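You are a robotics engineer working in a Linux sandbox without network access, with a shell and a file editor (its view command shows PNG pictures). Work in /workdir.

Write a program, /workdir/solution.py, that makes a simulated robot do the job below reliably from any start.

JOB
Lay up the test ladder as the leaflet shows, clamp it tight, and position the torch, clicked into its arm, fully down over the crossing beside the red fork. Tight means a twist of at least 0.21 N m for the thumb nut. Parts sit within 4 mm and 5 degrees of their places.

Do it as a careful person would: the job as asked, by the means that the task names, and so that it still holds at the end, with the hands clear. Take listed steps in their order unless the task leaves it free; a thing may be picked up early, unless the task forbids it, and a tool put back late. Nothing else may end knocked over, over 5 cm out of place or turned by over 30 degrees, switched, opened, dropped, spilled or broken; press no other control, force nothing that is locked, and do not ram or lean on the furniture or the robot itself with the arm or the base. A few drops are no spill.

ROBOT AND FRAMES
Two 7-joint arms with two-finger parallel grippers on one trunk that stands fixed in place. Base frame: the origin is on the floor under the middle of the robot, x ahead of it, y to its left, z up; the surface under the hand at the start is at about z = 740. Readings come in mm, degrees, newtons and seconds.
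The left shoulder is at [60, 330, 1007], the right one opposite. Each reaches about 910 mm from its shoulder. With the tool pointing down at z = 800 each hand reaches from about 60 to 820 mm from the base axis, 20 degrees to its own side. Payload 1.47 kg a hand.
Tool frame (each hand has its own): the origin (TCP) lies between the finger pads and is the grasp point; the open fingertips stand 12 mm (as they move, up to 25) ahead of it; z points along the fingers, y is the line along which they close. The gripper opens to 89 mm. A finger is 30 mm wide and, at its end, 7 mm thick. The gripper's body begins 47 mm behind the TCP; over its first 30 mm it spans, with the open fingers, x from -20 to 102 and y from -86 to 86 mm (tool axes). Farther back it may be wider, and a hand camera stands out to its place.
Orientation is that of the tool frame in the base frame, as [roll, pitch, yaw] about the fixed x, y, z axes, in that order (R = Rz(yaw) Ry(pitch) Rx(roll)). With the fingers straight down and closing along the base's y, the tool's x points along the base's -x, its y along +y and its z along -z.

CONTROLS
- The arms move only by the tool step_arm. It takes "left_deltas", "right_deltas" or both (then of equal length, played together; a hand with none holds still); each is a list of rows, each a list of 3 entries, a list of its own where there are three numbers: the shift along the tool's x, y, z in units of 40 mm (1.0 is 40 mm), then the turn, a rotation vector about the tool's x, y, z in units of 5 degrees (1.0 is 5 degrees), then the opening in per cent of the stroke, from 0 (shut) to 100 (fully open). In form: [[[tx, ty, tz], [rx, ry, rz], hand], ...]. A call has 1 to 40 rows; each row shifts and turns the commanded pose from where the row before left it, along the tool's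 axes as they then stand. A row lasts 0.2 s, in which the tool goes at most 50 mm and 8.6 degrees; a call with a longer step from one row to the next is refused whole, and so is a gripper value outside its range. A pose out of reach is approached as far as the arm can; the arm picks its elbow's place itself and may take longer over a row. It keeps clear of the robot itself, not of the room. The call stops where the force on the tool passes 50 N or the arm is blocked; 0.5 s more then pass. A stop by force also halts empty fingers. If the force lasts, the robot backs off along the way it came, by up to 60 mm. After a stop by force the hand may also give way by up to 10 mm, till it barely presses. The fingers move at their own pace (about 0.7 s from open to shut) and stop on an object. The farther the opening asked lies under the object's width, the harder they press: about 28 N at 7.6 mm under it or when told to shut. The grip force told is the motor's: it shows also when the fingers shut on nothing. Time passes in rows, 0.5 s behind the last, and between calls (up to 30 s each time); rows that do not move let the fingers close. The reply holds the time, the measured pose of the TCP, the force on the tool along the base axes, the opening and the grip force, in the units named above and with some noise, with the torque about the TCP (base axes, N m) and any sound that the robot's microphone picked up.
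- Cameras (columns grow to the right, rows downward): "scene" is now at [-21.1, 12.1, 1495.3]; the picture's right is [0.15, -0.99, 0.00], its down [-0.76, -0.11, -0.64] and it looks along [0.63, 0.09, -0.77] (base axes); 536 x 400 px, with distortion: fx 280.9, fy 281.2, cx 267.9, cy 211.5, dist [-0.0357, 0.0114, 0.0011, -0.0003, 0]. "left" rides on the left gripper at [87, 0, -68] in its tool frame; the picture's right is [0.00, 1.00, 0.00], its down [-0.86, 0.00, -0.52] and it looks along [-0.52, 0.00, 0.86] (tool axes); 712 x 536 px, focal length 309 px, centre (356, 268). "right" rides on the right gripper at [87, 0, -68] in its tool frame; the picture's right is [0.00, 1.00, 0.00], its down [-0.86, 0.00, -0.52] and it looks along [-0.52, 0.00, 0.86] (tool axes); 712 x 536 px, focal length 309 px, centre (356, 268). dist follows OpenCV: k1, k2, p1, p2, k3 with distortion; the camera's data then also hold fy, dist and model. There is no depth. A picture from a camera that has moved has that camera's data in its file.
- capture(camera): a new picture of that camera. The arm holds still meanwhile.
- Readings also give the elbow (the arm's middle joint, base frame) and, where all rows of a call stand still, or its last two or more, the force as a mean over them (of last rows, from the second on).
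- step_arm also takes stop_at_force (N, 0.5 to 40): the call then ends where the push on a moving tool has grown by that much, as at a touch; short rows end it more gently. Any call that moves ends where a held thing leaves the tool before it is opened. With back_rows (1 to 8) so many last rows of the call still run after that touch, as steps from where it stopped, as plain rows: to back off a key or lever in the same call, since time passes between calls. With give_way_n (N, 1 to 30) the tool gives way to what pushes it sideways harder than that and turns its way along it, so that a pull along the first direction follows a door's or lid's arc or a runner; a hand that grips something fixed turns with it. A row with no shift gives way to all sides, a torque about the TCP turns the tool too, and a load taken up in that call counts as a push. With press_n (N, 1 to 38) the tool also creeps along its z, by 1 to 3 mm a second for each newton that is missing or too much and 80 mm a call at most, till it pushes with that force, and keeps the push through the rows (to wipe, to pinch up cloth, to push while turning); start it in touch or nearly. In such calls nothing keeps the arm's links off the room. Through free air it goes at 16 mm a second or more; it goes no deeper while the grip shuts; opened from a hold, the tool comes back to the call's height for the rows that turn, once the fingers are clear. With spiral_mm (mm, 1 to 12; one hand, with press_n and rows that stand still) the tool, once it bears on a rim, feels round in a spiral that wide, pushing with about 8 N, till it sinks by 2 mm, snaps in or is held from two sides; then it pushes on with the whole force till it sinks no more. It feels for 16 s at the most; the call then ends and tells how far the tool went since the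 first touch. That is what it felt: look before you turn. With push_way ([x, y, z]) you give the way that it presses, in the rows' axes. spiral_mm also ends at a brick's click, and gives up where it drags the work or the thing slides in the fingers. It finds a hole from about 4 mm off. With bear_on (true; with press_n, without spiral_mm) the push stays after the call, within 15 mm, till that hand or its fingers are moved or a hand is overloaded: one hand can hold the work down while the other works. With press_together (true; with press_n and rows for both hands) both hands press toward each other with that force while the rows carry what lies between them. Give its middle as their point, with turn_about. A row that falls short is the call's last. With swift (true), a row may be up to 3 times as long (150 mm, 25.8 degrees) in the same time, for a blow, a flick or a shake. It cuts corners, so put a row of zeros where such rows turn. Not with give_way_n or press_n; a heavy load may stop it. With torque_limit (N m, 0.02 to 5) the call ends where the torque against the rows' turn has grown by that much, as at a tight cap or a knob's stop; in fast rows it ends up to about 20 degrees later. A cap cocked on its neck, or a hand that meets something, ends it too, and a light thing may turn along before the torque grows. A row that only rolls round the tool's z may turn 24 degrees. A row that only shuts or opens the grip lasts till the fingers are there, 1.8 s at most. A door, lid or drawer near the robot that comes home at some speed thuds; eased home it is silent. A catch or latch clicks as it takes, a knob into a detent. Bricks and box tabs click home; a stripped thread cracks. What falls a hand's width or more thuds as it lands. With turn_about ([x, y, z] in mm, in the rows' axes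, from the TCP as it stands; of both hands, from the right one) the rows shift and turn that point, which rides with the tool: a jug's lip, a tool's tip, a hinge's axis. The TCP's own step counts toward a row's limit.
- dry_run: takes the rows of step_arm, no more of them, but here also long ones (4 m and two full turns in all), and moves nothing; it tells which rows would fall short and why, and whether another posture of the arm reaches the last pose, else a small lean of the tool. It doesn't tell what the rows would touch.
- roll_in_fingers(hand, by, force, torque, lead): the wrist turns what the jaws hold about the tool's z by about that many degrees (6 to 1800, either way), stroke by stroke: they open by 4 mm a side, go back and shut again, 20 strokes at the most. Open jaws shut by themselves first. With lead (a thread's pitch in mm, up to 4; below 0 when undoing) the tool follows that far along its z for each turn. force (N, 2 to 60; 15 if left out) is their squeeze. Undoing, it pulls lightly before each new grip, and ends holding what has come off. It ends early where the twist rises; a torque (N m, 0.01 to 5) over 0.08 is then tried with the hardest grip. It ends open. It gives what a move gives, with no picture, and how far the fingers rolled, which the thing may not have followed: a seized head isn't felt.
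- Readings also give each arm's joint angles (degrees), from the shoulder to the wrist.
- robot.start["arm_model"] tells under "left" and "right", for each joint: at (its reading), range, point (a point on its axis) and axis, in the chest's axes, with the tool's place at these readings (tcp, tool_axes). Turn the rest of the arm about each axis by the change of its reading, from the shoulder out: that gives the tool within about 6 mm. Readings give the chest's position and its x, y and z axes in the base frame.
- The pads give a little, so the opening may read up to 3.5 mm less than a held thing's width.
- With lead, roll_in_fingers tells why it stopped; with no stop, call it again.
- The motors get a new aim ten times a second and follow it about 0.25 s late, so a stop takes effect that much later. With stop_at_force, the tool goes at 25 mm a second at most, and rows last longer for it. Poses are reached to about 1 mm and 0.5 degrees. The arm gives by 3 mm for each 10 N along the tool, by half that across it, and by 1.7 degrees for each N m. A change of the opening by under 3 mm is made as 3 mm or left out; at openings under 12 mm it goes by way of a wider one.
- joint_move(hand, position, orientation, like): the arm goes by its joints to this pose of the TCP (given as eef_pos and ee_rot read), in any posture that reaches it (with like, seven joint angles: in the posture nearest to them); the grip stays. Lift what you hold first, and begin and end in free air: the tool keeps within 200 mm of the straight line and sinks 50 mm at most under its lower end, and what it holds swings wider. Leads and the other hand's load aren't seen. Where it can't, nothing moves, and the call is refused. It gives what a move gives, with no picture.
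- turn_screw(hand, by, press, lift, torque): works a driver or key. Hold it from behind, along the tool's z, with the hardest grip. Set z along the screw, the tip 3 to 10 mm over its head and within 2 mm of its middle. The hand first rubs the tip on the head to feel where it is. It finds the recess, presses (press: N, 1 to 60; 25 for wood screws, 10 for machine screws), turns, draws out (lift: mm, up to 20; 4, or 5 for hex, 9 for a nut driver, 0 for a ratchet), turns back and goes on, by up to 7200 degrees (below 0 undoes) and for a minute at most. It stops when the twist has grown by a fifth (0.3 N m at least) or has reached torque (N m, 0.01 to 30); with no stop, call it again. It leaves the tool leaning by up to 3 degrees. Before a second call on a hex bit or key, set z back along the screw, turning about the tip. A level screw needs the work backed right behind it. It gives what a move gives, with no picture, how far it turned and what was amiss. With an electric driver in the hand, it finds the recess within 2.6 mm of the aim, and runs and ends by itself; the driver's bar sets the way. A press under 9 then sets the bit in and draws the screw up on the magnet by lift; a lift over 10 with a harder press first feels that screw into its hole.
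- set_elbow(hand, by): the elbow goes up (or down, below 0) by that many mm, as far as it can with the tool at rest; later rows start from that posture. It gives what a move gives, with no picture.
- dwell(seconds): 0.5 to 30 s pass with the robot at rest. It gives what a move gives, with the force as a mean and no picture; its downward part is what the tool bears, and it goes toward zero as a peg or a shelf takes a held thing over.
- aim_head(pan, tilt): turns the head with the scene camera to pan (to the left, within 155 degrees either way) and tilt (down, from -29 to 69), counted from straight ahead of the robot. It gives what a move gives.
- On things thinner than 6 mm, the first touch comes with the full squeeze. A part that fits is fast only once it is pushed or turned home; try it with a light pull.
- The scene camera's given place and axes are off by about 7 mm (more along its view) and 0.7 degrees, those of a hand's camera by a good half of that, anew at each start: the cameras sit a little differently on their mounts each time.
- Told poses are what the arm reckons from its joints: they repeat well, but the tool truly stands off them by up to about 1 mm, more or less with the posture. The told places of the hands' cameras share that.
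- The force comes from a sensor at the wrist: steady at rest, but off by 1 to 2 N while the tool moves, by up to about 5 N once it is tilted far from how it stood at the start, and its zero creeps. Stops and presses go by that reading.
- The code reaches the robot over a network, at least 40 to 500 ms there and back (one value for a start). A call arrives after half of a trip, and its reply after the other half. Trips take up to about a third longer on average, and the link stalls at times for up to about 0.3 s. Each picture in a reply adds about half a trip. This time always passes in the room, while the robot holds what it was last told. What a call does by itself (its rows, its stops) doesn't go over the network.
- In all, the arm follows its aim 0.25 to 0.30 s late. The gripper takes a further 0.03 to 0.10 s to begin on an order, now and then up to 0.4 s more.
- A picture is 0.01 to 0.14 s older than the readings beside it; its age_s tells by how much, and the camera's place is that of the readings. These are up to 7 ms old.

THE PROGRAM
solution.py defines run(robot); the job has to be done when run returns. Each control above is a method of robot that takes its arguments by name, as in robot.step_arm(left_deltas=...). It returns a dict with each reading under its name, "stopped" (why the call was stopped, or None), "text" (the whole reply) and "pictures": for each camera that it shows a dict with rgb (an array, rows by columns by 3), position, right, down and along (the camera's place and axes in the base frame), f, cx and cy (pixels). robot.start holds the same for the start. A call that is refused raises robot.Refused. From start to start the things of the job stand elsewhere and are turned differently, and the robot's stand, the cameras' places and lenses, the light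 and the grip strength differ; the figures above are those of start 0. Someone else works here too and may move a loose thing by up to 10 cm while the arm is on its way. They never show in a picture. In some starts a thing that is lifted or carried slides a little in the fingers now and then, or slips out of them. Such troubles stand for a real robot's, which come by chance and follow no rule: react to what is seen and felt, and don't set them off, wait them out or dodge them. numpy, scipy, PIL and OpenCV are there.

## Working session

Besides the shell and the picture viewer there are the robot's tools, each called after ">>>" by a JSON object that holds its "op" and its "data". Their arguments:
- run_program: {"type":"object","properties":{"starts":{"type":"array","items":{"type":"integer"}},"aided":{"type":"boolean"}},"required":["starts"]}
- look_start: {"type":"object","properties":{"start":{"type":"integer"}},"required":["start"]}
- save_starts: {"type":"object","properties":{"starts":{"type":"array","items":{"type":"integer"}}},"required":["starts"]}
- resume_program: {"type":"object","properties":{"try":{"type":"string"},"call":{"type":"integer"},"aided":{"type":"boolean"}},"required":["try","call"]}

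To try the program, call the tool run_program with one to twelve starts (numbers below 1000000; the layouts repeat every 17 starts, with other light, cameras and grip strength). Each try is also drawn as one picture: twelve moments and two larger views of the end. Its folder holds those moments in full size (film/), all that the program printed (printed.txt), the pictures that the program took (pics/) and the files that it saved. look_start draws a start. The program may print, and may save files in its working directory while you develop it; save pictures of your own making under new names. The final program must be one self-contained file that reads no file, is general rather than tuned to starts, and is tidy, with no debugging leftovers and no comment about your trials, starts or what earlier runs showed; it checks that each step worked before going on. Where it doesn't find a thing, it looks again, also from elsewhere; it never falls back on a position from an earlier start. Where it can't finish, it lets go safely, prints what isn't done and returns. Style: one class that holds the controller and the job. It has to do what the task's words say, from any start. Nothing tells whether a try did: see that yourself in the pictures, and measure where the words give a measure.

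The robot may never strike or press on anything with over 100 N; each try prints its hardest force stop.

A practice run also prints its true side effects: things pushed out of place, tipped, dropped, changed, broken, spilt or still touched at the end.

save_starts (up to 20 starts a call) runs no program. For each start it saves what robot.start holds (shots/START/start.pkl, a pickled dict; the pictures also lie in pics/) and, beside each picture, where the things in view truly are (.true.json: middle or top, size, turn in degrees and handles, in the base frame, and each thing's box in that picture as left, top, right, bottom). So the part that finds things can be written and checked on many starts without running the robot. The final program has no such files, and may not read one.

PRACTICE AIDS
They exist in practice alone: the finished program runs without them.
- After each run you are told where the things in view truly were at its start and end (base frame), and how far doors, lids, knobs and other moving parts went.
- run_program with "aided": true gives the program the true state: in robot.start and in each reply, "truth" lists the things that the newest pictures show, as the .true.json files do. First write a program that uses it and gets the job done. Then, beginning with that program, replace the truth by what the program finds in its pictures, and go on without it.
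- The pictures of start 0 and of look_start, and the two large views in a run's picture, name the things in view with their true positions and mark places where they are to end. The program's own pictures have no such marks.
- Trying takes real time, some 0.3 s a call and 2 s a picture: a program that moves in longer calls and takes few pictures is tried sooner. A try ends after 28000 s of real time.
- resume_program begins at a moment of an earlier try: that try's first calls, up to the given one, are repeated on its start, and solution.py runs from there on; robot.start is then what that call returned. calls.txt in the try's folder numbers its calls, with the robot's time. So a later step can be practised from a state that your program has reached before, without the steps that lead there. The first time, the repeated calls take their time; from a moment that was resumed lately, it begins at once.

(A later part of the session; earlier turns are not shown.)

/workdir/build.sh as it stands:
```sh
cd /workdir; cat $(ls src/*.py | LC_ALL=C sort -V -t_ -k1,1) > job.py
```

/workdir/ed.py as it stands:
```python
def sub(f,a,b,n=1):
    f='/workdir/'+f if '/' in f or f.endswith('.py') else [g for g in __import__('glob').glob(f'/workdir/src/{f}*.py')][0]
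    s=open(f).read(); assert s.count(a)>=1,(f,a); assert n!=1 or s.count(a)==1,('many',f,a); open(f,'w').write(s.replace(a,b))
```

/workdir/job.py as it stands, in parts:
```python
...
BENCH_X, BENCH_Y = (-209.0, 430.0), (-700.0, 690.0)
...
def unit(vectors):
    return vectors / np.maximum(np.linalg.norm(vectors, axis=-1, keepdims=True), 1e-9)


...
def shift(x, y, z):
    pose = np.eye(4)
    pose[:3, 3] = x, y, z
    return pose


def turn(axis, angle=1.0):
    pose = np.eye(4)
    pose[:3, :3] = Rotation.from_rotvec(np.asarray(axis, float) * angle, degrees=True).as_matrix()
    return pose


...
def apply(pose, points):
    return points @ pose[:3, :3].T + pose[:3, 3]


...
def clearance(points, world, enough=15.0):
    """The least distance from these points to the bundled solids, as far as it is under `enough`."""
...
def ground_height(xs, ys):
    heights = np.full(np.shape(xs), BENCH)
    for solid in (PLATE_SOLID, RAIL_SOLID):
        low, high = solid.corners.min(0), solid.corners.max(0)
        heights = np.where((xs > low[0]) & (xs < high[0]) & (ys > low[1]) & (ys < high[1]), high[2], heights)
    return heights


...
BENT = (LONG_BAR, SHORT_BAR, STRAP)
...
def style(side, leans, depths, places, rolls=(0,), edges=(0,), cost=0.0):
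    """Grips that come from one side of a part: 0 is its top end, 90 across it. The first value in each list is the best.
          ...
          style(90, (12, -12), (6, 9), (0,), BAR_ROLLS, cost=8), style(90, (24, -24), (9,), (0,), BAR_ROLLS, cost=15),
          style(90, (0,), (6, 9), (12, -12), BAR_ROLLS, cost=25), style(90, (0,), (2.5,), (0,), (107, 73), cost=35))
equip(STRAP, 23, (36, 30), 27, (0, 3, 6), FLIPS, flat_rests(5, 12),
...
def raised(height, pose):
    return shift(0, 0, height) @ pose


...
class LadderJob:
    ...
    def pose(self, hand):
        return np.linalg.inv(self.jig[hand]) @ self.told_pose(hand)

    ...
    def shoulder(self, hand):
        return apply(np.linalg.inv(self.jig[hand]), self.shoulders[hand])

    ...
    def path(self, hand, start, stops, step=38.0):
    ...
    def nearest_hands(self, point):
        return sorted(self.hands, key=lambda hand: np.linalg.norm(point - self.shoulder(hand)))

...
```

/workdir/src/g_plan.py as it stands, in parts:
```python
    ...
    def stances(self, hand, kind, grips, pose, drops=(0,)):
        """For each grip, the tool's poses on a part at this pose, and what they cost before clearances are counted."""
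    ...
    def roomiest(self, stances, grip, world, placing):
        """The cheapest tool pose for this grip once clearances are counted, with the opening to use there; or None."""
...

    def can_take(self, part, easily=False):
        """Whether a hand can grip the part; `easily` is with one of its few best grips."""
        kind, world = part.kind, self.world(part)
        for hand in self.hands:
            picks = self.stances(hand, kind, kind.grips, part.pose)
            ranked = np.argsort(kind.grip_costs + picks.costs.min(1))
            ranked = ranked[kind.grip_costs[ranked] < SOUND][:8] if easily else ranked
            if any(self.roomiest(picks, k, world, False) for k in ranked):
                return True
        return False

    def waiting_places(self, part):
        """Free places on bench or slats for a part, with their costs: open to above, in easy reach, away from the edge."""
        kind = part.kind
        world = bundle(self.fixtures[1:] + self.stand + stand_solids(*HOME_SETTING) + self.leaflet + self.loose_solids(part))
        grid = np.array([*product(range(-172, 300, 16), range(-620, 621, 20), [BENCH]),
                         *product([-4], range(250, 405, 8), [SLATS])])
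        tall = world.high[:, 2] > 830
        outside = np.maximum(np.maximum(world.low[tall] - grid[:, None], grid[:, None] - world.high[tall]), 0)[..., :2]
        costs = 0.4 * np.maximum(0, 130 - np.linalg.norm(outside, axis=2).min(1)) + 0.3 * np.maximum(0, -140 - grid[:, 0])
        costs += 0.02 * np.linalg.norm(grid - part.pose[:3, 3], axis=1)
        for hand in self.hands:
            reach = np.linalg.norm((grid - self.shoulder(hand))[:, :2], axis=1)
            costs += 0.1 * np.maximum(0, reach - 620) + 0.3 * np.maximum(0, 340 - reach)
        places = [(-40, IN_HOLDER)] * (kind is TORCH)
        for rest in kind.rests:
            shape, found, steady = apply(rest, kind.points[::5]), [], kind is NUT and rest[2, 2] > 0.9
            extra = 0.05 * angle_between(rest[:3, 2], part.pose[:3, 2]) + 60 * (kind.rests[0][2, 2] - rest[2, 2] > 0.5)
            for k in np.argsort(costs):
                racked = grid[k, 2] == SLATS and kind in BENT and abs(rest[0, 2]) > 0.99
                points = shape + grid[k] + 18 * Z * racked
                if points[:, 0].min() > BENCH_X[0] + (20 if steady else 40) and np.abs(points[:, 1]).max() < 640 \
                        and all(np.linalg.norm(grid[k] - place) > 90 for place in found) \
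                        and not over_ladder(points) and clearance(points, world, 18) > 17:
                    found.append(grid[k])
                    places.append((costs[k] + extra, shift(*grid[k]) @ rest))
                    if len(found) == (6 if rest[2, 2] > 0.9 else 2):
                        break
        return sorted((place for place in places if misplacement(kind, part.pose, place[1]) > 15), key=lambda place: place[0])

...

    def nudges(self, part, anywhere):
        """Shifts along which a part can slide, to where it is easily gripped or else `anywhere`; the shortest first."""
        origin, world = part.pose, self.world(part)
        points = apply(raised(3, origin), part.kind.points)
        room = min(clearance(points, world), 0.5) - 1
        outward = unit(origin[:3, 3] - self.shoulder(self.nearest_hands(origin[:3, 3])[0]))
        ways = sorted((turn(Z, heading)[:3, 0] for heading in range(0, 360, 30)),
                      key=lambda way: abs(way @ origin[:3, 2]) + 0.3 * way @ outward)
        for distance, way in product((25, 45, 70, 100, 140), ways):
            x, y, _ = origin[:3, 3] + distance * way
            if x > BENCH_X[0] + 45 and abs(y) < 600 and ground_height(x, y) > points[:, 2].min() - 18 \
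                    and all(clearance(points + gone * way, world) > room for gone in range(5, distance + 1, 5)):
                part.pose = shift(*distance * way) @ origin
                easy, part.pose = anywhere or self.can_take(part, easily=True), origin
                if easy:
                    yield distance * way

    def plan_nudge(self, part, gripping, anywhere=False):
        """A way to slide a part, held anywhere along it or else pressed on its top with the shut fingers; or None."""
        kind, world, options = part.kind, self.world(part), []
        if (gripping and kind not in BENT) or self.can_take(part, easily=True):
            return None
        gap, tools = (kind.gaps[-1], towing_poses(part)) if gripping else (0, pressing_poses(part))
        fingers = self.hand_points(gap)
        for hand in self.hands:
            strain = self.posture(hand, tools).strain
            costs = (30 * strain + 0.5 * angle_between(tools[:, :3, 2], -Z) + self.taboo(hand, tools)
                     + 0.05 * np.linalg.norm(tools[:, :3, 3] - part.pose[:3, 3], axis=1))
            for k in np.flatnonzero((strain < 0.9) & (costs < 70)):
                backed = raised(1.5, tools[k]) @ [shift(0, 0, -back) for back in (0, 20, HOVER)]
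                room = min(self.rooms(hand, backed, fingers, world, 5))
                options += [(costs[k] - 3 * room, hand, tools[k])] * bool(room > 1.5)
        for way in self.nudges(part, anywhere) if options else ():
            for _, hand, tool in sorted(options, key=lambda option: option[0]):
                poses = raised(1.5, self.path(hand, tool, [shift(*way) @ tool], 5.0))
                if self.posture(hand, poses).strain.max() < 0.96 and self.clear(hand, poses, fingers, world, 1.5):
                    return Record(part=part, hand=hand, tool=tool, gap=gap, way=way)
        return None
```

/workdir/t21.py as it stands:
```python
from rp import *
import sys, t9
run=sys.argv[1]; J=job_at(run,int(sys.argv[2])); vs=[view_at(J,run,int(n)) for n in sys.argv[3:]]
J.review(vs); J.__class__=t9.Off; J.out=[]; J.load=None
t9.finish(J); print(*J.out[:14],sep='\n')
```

```bash
cd /workdir; cat > /tmp/e5.py <<'E'
import sys; sys.path.insert(0,'/workdir')
from ed import sub
s=open('/workdir/src/g_plan.py').read()
i=s.index('    def can_take(self, part'); j=s.index('    def waiting_places(self')
s=s[:i]+'''    def grip_cost(self, part, count=None):
        """The cost of the handiest grip on a part, if so many are tried; infinite if none has room."""
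        kind, world = part.kind, self.world(part)
        options = [(cost, k, picks) for picks in (self.stances(hand, kind, kind.grips, part.pose) for hand in self.hands)
                   for k, cost in enumerate(kind.grip_costs + picks.costs.min(1))]
        options = sorted(options, key=lambda option: option[0])[:count]
        return next((cost for cost, k, picks in options if self.roomiest(picks, k, world, False)), np.inf)

    def can_take(self, part):
        return self.grip_cost(part) < np.inf

'''+s[j:]
i=s.index('    def nudges(self, part'); j=s.index('    def plan_nudge(self')
s=s[:i]+'''    def nudges(self, part, anywhere):
        """Shifts along which a part can slide, to where it is easier to grip or else `anywhere`; the best first."""
        origin, world, present, found = part.pose, self.world(part), self.grip_cost(part, 16), []
        points = apply(raised(3, origin), part.kind.points)
        room = min(clearance(points, world), 0.5) - 1
        outward = unit(origin[:3, 3] - self.shoulder(self.nearest_hands(origin[:3, 3])[0]))
        for distance, heading in product((25, 45, 70, 95, 125), range(0, 360, 30)):
            way = turn(Z, heading)[:3, 0]
            x, y, _ = origin[:3, 3] + distance * way
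            if x > BENCH_X[0] + 45 and abs(y) < 600 and ground_height(x, y) > points[:, 2].min() - 18 \\
                    and all(cost > 0.1 * distance for cost, _ in found) \\
                    and all(clearance(points + gone * way, world) > room for gone in range(5, distance + 1, 5)):
                part.pose = shift(*distance * way) @ origin
                cost, part.pose = abs(way @ origin[:3, 2]) + 0.3 * way @ outward if anywhere else self.grip_cost(part, 16), origin
                found += [(cost + 0.1 * distance, distance * way)] * bool(cost < present - 10)
        return [way for _, way in sorted(found, key=lambda option: option[0])]

'''+s[j:]
open('/workdir/src/g_plan.py','w').write(s)
sub('g_','''        if (gripping and kind not in BENT) or self.can_take(part, easily=True):''','''        if gripping and kind not in BENT:''')
sub('a3',''', style(90, (0,), (2.5,), (0,), (107, 73), cost=35))''',')')
sub('g_','''        for hand in self.hands:
            reach = np.linalg.norm((grid - self.shoulder(hand))[:, :2], axis=1)''','''        hands = self.nearest_hands(part.pose[:3, 3])
        for hand in hands[:1 if kind in BENT and np.linalg.norm(self.shoulder(hands[0])[:2]) < 680 else 2]:
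            reach = np.linalg.norm((grid - self.shoulder(hand))[:, :2], axis=1)''')
E
python3 /tmp/e5.py; sh build.sh; timeout 500 python3 t9.py 3 9 16;  python3 t21.py 028_start16 253 257 261; echo; python3 t21.py 028_start3 441 444 447 | head -4
```

```text
3 23 moves 14 s
   pin[110.0, -120.0, 758.0]z[0.75, 0.0, 0.67] ASIDE->[116.0, -480.0, 763.0] l C66 [t13 g26 c15] [t54 g24 c26 d0] 4s
   long bar[-5.0, 400.0, 759.0]z[1.0, 0.0, -0.0]->[29.0, 0.0, 767.0] l C82 [t14 g28 c35] [t14 g19 c31 d3] 0s
   lose short bar[-64.0, 455.0, 747.0]z[-0.98, -0.17, 0.0] 0s
   NUDGE short bar[-64.0, 455.0, 747.0]z[-0.98, -0.17, 0.0] gap 20 [-95.0, 0.0, 0.0] left at [-189.0, 449.0, 769.0] z[0.02, 0.14, -0.99] 1s
   short bar[-159.0, 455.0, 747.0]z[-0.98, -0.17, 0.0]->[-61.0, 0.0, 767.0] l C71 [t13 g20 c29] [t13 g19 c27 d0] 0s
9 23 moves 26 s
   pin[209.0, 53.0, 763.0]z[-0.0, -0.0, 1.0]->[-58.0, -101.0, 767.0] l C33 [t12 g26 c20] [t12 g24 c5 d0] 6s
   pin[146.0, -247.0, 763.0]z[0.0, -0.0, 1.0]->[-0.0, -115.0, 767.0] l C79 [t36 g26 c45] [t36 g24 c20 d0] 4s
   lose long bar[-4.0, 479.0, 747.0]z[-0.91, 0.42, -0.0] 0s
   NUDGE long bar[-4.0, 479.0, 747.0]z[-0.91, 0.42, -0.0] gap 0 [-95.0, 0.0, 0.0] left at [-7.0, 477.0, 783.0] z[0.56, 0.32, -0.77] 1s
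   long bar[-99.0, 479.0, 747.0]z[-0.91, 0.42, -0.0] ASIDE->[148.0, -520.0, 747.0] l C85 [t8 g28 c19] [t8 g24 c7 d0] 2s
   short bar[-38.0, 355.0, 763.0]z[1.0, -0.04, -0.03]->[-61.0, 0.0, 767.0] l C45 [t17 g28 c7] [t8 g19 c28 d0] 1s
16 21 moves 21 s
   long bar[11.0, 445.0, 748.0]z[-0.94, -0.33, 0.05] ASIDE->[4.0, 460.0, 747.0] l C83 [t3 g28 c3] [t13 g24 c9 d3] 1s
   short bar[-4.0, 340.0, 759.0]z[1.0, 0.0, -0.0]->[-61.0, 0.0, 767.0] l C39 [t8 g28 c4] [t8 g19 c26 d0] 0s
   nut[15.0, -347.0, 754.0]z[0.53, 0.59, 0.61] ASIDE->[-28.0, -500.0, 756.0] l C146 [t40 g42 c14] [t0 g39 c1 d0] 6s
lose short bar[4.0, 279.0, 759.0]z[1.0, 0.07, -0.0] 0s
NUDGE short bar[4.0, 279.0, 759.0]z[1.0, 0.07, -0.0] gap 0 [-12.5, 21.7, 0.0] left at [4.0, 279.0, 791.0] z[-0.0, 0.0, -1.0] 3s
short bar[-8.0, 300.0, 759.0]z[1.0, 0.07, -0.0]->[-61.0, 0.0, 767.0] l C37 [t8 g28 c2] [t8 g19 c25 d0] 0s
nut[16.0, -345.0, 757.0]z[-0.33, -0.53, -0.78] ASIDE->[-28.0, -500.0, 756.0] l C145 [t23 g42 c10] [t28 g39 c7 d0] 1s

lose short bar[-127.0, 471.0, 747.0]z[-0.96, -0.29, -0.04] 0s
NUDGE short bar[-127.0, 471.0, 747.0]z[-0.96, -0.29, -0.04] gap 0 [-0.0, -25.0, 0.0] left at [-131.0, 469.0, 783.0] z[0.56, 0.32, -0.77] 2s
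lose short bar[-127.0, 446.0, 747.0]z[-0.96, -0.29, -0.04] 0s
NUDGE short bar[-127.0, 446.0, 747.0]z[-0.96, -0.29, -0.04] gap 0 [-12.5, 21.7, 0.0] left at [-124.0, 451.0, 783.0] z[0.17, 0.3, -0.94] 2s
```

```bash
cd /workdir; ls; cat solution.py; cat devjob.py; wc -l src/*.py; cat all9.sh; cat all7.sh
```

```text
__pycache__
all7.sh
all9.sh
an.py
build.sh
cal1.py
cal2.py
cal8.pkl
data.py
dev.py
devjob.py
ds
ed.py
g2.py
geo.py
job.py
lay.py
lg.sh
lib0.py
lib1.py
mont.py
o.png
pics
pl.py
prep.py
rp.py
runs
s1.py
s2.py
s3.py
s4.py
s5.py
s6.py
s7.py
shots
sol_survey.py
solution.py
src
start0
t1.py
t10.py
t11.py
t12.py
t13.py
t14.py
t15.py
t16.py
t17.py
t18.py
t19.py
t2.py
t20.py
t21.py
t22.py
t23.py
t3.py
t4.py
t5.py
t6.py
t7.py
t8.py
t9.py
tr.py
v
views8.pkl
import sys; sys.path.insert(0,'/workdir')
import devjob
def run(robot): devjob.main(robot,resume=('028_start3',441),until='short bar',steps=14,setbacks=4)
"""Development subclass: logs everything, keeps states for resuming."""
from dev import *
import os, gc
KN={k.name:k for k,_ in STOCK}
TN={'locating pin':PIN,'thumb nut':NUT,'ladder rung':RUNG,'long curved bar':LONG_BAR,'short curved bar':SHORT_BAR,'clamp strap':STRAP,'tacking torch':TORCH}
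SEATS=[s for _,ss in LAYERS for s in ss]
def R(a,n=1): return np.round(np.asarray(a,float),n).tolist()
def mid(kind,pose):
    q=kind.points; return apply(pose,(q.min(0)+q.max(0))/2)
def P(part): return f"{part.kind.name}{R(part.pose[:3,3],0)}z{R(part.pose[:3,2],2)}{'S' if part.seat is not None else ''}"
def show(p):
    if not p: return 'None'
    f=lambda q:f"t{angle_between(q.tool[:3,2],-Z):.0f} g{q.gap:.0f} c{q.cost:.0f}"
    return f"{P(p.part)}{'' if p.final else ' ASIDE'}->{R(p.goal[:3,3],0)} {p.hand[0]} C{p.cost:.0f} [{f(p.pick)}] [{f(p.put)} d{(p.put.tool@p.held)[2,3]-p.goal[2,3]:.0f}]"
SKIP=('undone','patience','robot','fixtures','skins','parts','tight','inspected','load','spy','meta')
def state(J):
    d={k:v for k,v in vars(J).items() if k not in SKIP}
    d['readings']={k:v for k,v in J.readings.items() if k not in('pictures','truth')}
    idx=lambda s:next((i for i,t in enumerate(SEATS) if t is s),None)
    d['_parts']=[({k:v for k,v in vars(p).items() if k not in('kind','seat')},p.kind.name,idx(p.seat)) for p in J.parts]
    d['_tight']=[idx(s) for s in J.tight]; d['_inspected']=getattr(J.inspected,'name',None)
    return d
def restore(J,d):
    vars(J).update({k:v for k,v in d.items() if k[0]!='_'})
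    J.parts=[Record(**r,kind=KN[n],seat=None if i is None else SEATS[i]) for r,n,i in d['_parts']]
    J.tight=[SEATS[i] for i in d['_tight']]; J.inspected=KN.get(d['_inspected'])
def records(run):
    out=[]
    with open(f'/workdir/runs/{run}/meta.pkl','rb') as f:
        while True:
            try: out.append(pickle.load(f))
            except (EOFError,pickle.UnpicklingError): return out
class DevJob(LadderJob):
    resumed=False
    def __init__(self,spy):
        self.spy=spy; self.meta=open('meta.pkl','wb'); super().__init__(spy)
        self.keep('start',{k:v for k,v in spy.start.items() if k!='pictures'})
    def keep(self,what,d): pickle.dump((what,self.spy.n,d),self.meta); self.meta.flush()
    def log(self,*a): self.spy.log(*a)
    def true(self,kind,pose,hand=None):
        T=self.spy.truth; L=T['things'] if isinstance(T,dict) else (T or [])
        inv=np.linalg.inv(self.jig[hand or self.spy.hand]); c=mid(kind,pose)
        C=[(apply(inv,np.array(t['centre'],float))-c,t) for t in L if TN.get(t['name']) is kind]
        if not C: return ''
        d,t=min(C,key=lambda x:np.linalg.norm(x[0])); return f"true-own {R(d)} tilt {t.get('tilt')} yaw {t.get('yaw')}"
    def look(self,hand):
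        v=super().look(hand); self.spy.hand=hand; v.n=self.spy.n
        self.keep('view',dict(hand=hand,gap=v.gap,tool=v.tool,truth=self.spy.truth,load=self.load and (self.load.kind.name,self.load.held))); return v
    def calibrate(self,h,v,r):
        x=super().calibrate(h,v,r); self.log('cal',h,len(v),round(x,2),R(self.jig[h][:3,3]),R(turn_vector(self.jig[h]),2),R(self.mounts[h][:3,3]),R(turn_vector(self.mounts[h]),2)); return x
    def measure_ring(self,views):
        ok=super().measure_ring(views); self.log('ring',ok,R(self.setting),R(self.sunk),R(ring_pose(*self.setting)[:2,3])); return ok
    def route(self,*a,**k):
        t=time.process_time(); s=super().route(*a,**k); t=time.process_time()-t
        if t>1.5 or not s: self.log('route',a[0],R(a[1][:3,3],0),R(a[2][:3,3],0),f'{t:.1f}s',s and len(s))
        return s
    def detect(self,views):
        old=list(self.parts); super().detect(views)
        self.log('detect',len(views),'views:',*[P(p)+f'{p.score:.2f}' for p in self.parts if not any(p is o for o in old)],'missing',{k.name:self.missing(k) for k,_ in STOCK if self.missing(k)})
    def measure(self,views,guesses,*l):
        self.spy.last=super().measure(views,guesses,*l); return self.spy.last
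    def confirm(self,part,views,*a,**k):
        before=part.pose; self.spy.last=Record(score=9,pose=before); ok=super().confirm(part,views,*a,**k); f=self.spy.last
        self.log('confirm' if ok else 'NOT CONFIRMED',P(part),f'sc {f.score:.2f} moved {misplacement(part.kind,before,f.pose):.1f}',[v and v.n for v in views],self.true(part.kind,f.pose)); return ok
    def step(self):
        gc.collect(); self.keep('state',state(self)); self.log('STEP'); return super().step()
    def carry_out(self,plan):
        self.log('PLAN',show(plan)); return super().carry_out(plan)
    def take(self,plan):
        super().take(plan); self.log('took',show(plan),'gap',self.gap(plan.hand))
    def travel(self,hand,*a):
        super().travel(hand,*a)
        if self.load and self.spy.peek:
            v=self.look(hand); L=self.load; self.log('in hand',self.true(L.kind,self.pose(hand)@L.held),'gap',self.gap(hand),'x',R(self.pose(hand)[:3,0],2))
    def feel(self,hand,goal,*a):
        h=super().feel(hand,goal,*a)
        if h>2.5: self.log('felt short',round(h,1),'at',R(self.pose(hand)[:3,3],0),'F',self.readings[hand+'_ft_force'])
        return h
    def ease_in(self,*a):
        h=super().ease_in(*a); self.log('EASED',h); return h
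    def steer(self,hand,goal):
        a=self.pose(hand); super().steer(hand,goal); self.log('steered',R(a[:3,3]),'->',R(self.pose(hand)[:3,3]),'goal',R(goal[:2,3]),'aim',R(self.aim(hand)[:3,3]),self.readings[hand+'_ft_force'])
    def drag(self,*a):
        self.log('DRAG from',R(self.setting),R(a[0]),len(a)); super().drag(*a); self.log('dragged',R(self.setting))
    def improvise(self,*a):
        r=super().improvise(*a); self.log('IMPROVISE',P(a[0]),bool(r)); return r
    def lose(self,part):
        self.log('lose',P(part)); super().lose(part)
    def nudge(self,p):
        self.log('NUDGE',P(p.part),'gap',p.gap,'way',R(p.way,0),p.hand,R(p.tool[:3,3],0),R(p.tool[:3,2],2)); super().nudge(p)
    def tighten(self,nut):
        self.log('TIGHTEN',P(nut)); super().tighten(nut)
    def attempt(self,action,*a):
        def logged(*a):
            try: action(*a)
            except (RuntimeError,self.robot.Refused) as e:
                self.log('SETBACK',e,'<',*[f.name for f in traceback.extract_tb(e.__traceback__)[::-1][:5]]); raise
        return super().attempt(logged,*a)
def main(robot,resume=None,peek=True,cls=DevJob,setbacks=12,until=None,steps=150):
    job.MOST_STEPS=steps
    job.MOST_SETBACKS=setbacks
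    spy=Spy(robot); spy.peek=peek; spy.hand='left'
    if resume:
        rec=records(resume[0]); spy.start=next(d for w,n,d in rec if w=='start'); spy.n=resume[1]
    J=cls(spy)
    if until: J.undone=lambda:["x"]*bool(J.free_seats(KN[until]))
    if resume:
        restore(J,next(d for w,n,d in rec if w=='state' and n==resume[1])); J.begun=True
    try: J.run()
    except Exception:
        spy.log(traceback.format_exc()); print('CRASH',traceback.format_exc()[-300:])
    J.keep('state',state(J)); spy.log('END',[P(p) for p in J.parts if p.seat is None])
   288 src/a1_head.py
    57 src/a2_kinds.py
   139 src/a3_grips.py
   147 src/b1_view.py
   166 src/b2_colour.py
   300 src/c_move.py
   143 src/d_look.py
    20 src/e_survey.py
   110 src/f_find.py
    57 src/f_track.py
   246 src/g_plan.py
   286 src/h_handle.py
    99 src/i_job.py
  2058 total
export OMP_NUM_THREADS=1 OPENBLAS_NUM_THREADS=1; sh build.sh; (timeout 550 python3 t9.py 0 1 2 3 4 5 6 7 8 > /tmp/a.txt 2>&1 & timeout 550 python3 t9.py 9 10 11 12 13 14 15 16 > /tmp/b.txt 2>&1; wait); cat /tmp/a.txt /tmp/b.txt | cut -c1-190
export OMP_NUM_THREADS=1 OPENBLAS_NUM_THREADS=1; sh build.sh; (python3 t7.py 0 1 2 3 4 5 6 7 8 > /tmp/a.txt 2>&1 &  python3 t7.py 9 10 11 12 13 14 15 16 > /tmp/b.txt 2>&1; wait); cat /tmp/a.txt /tmp/b.txt | cut -c1-190
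```

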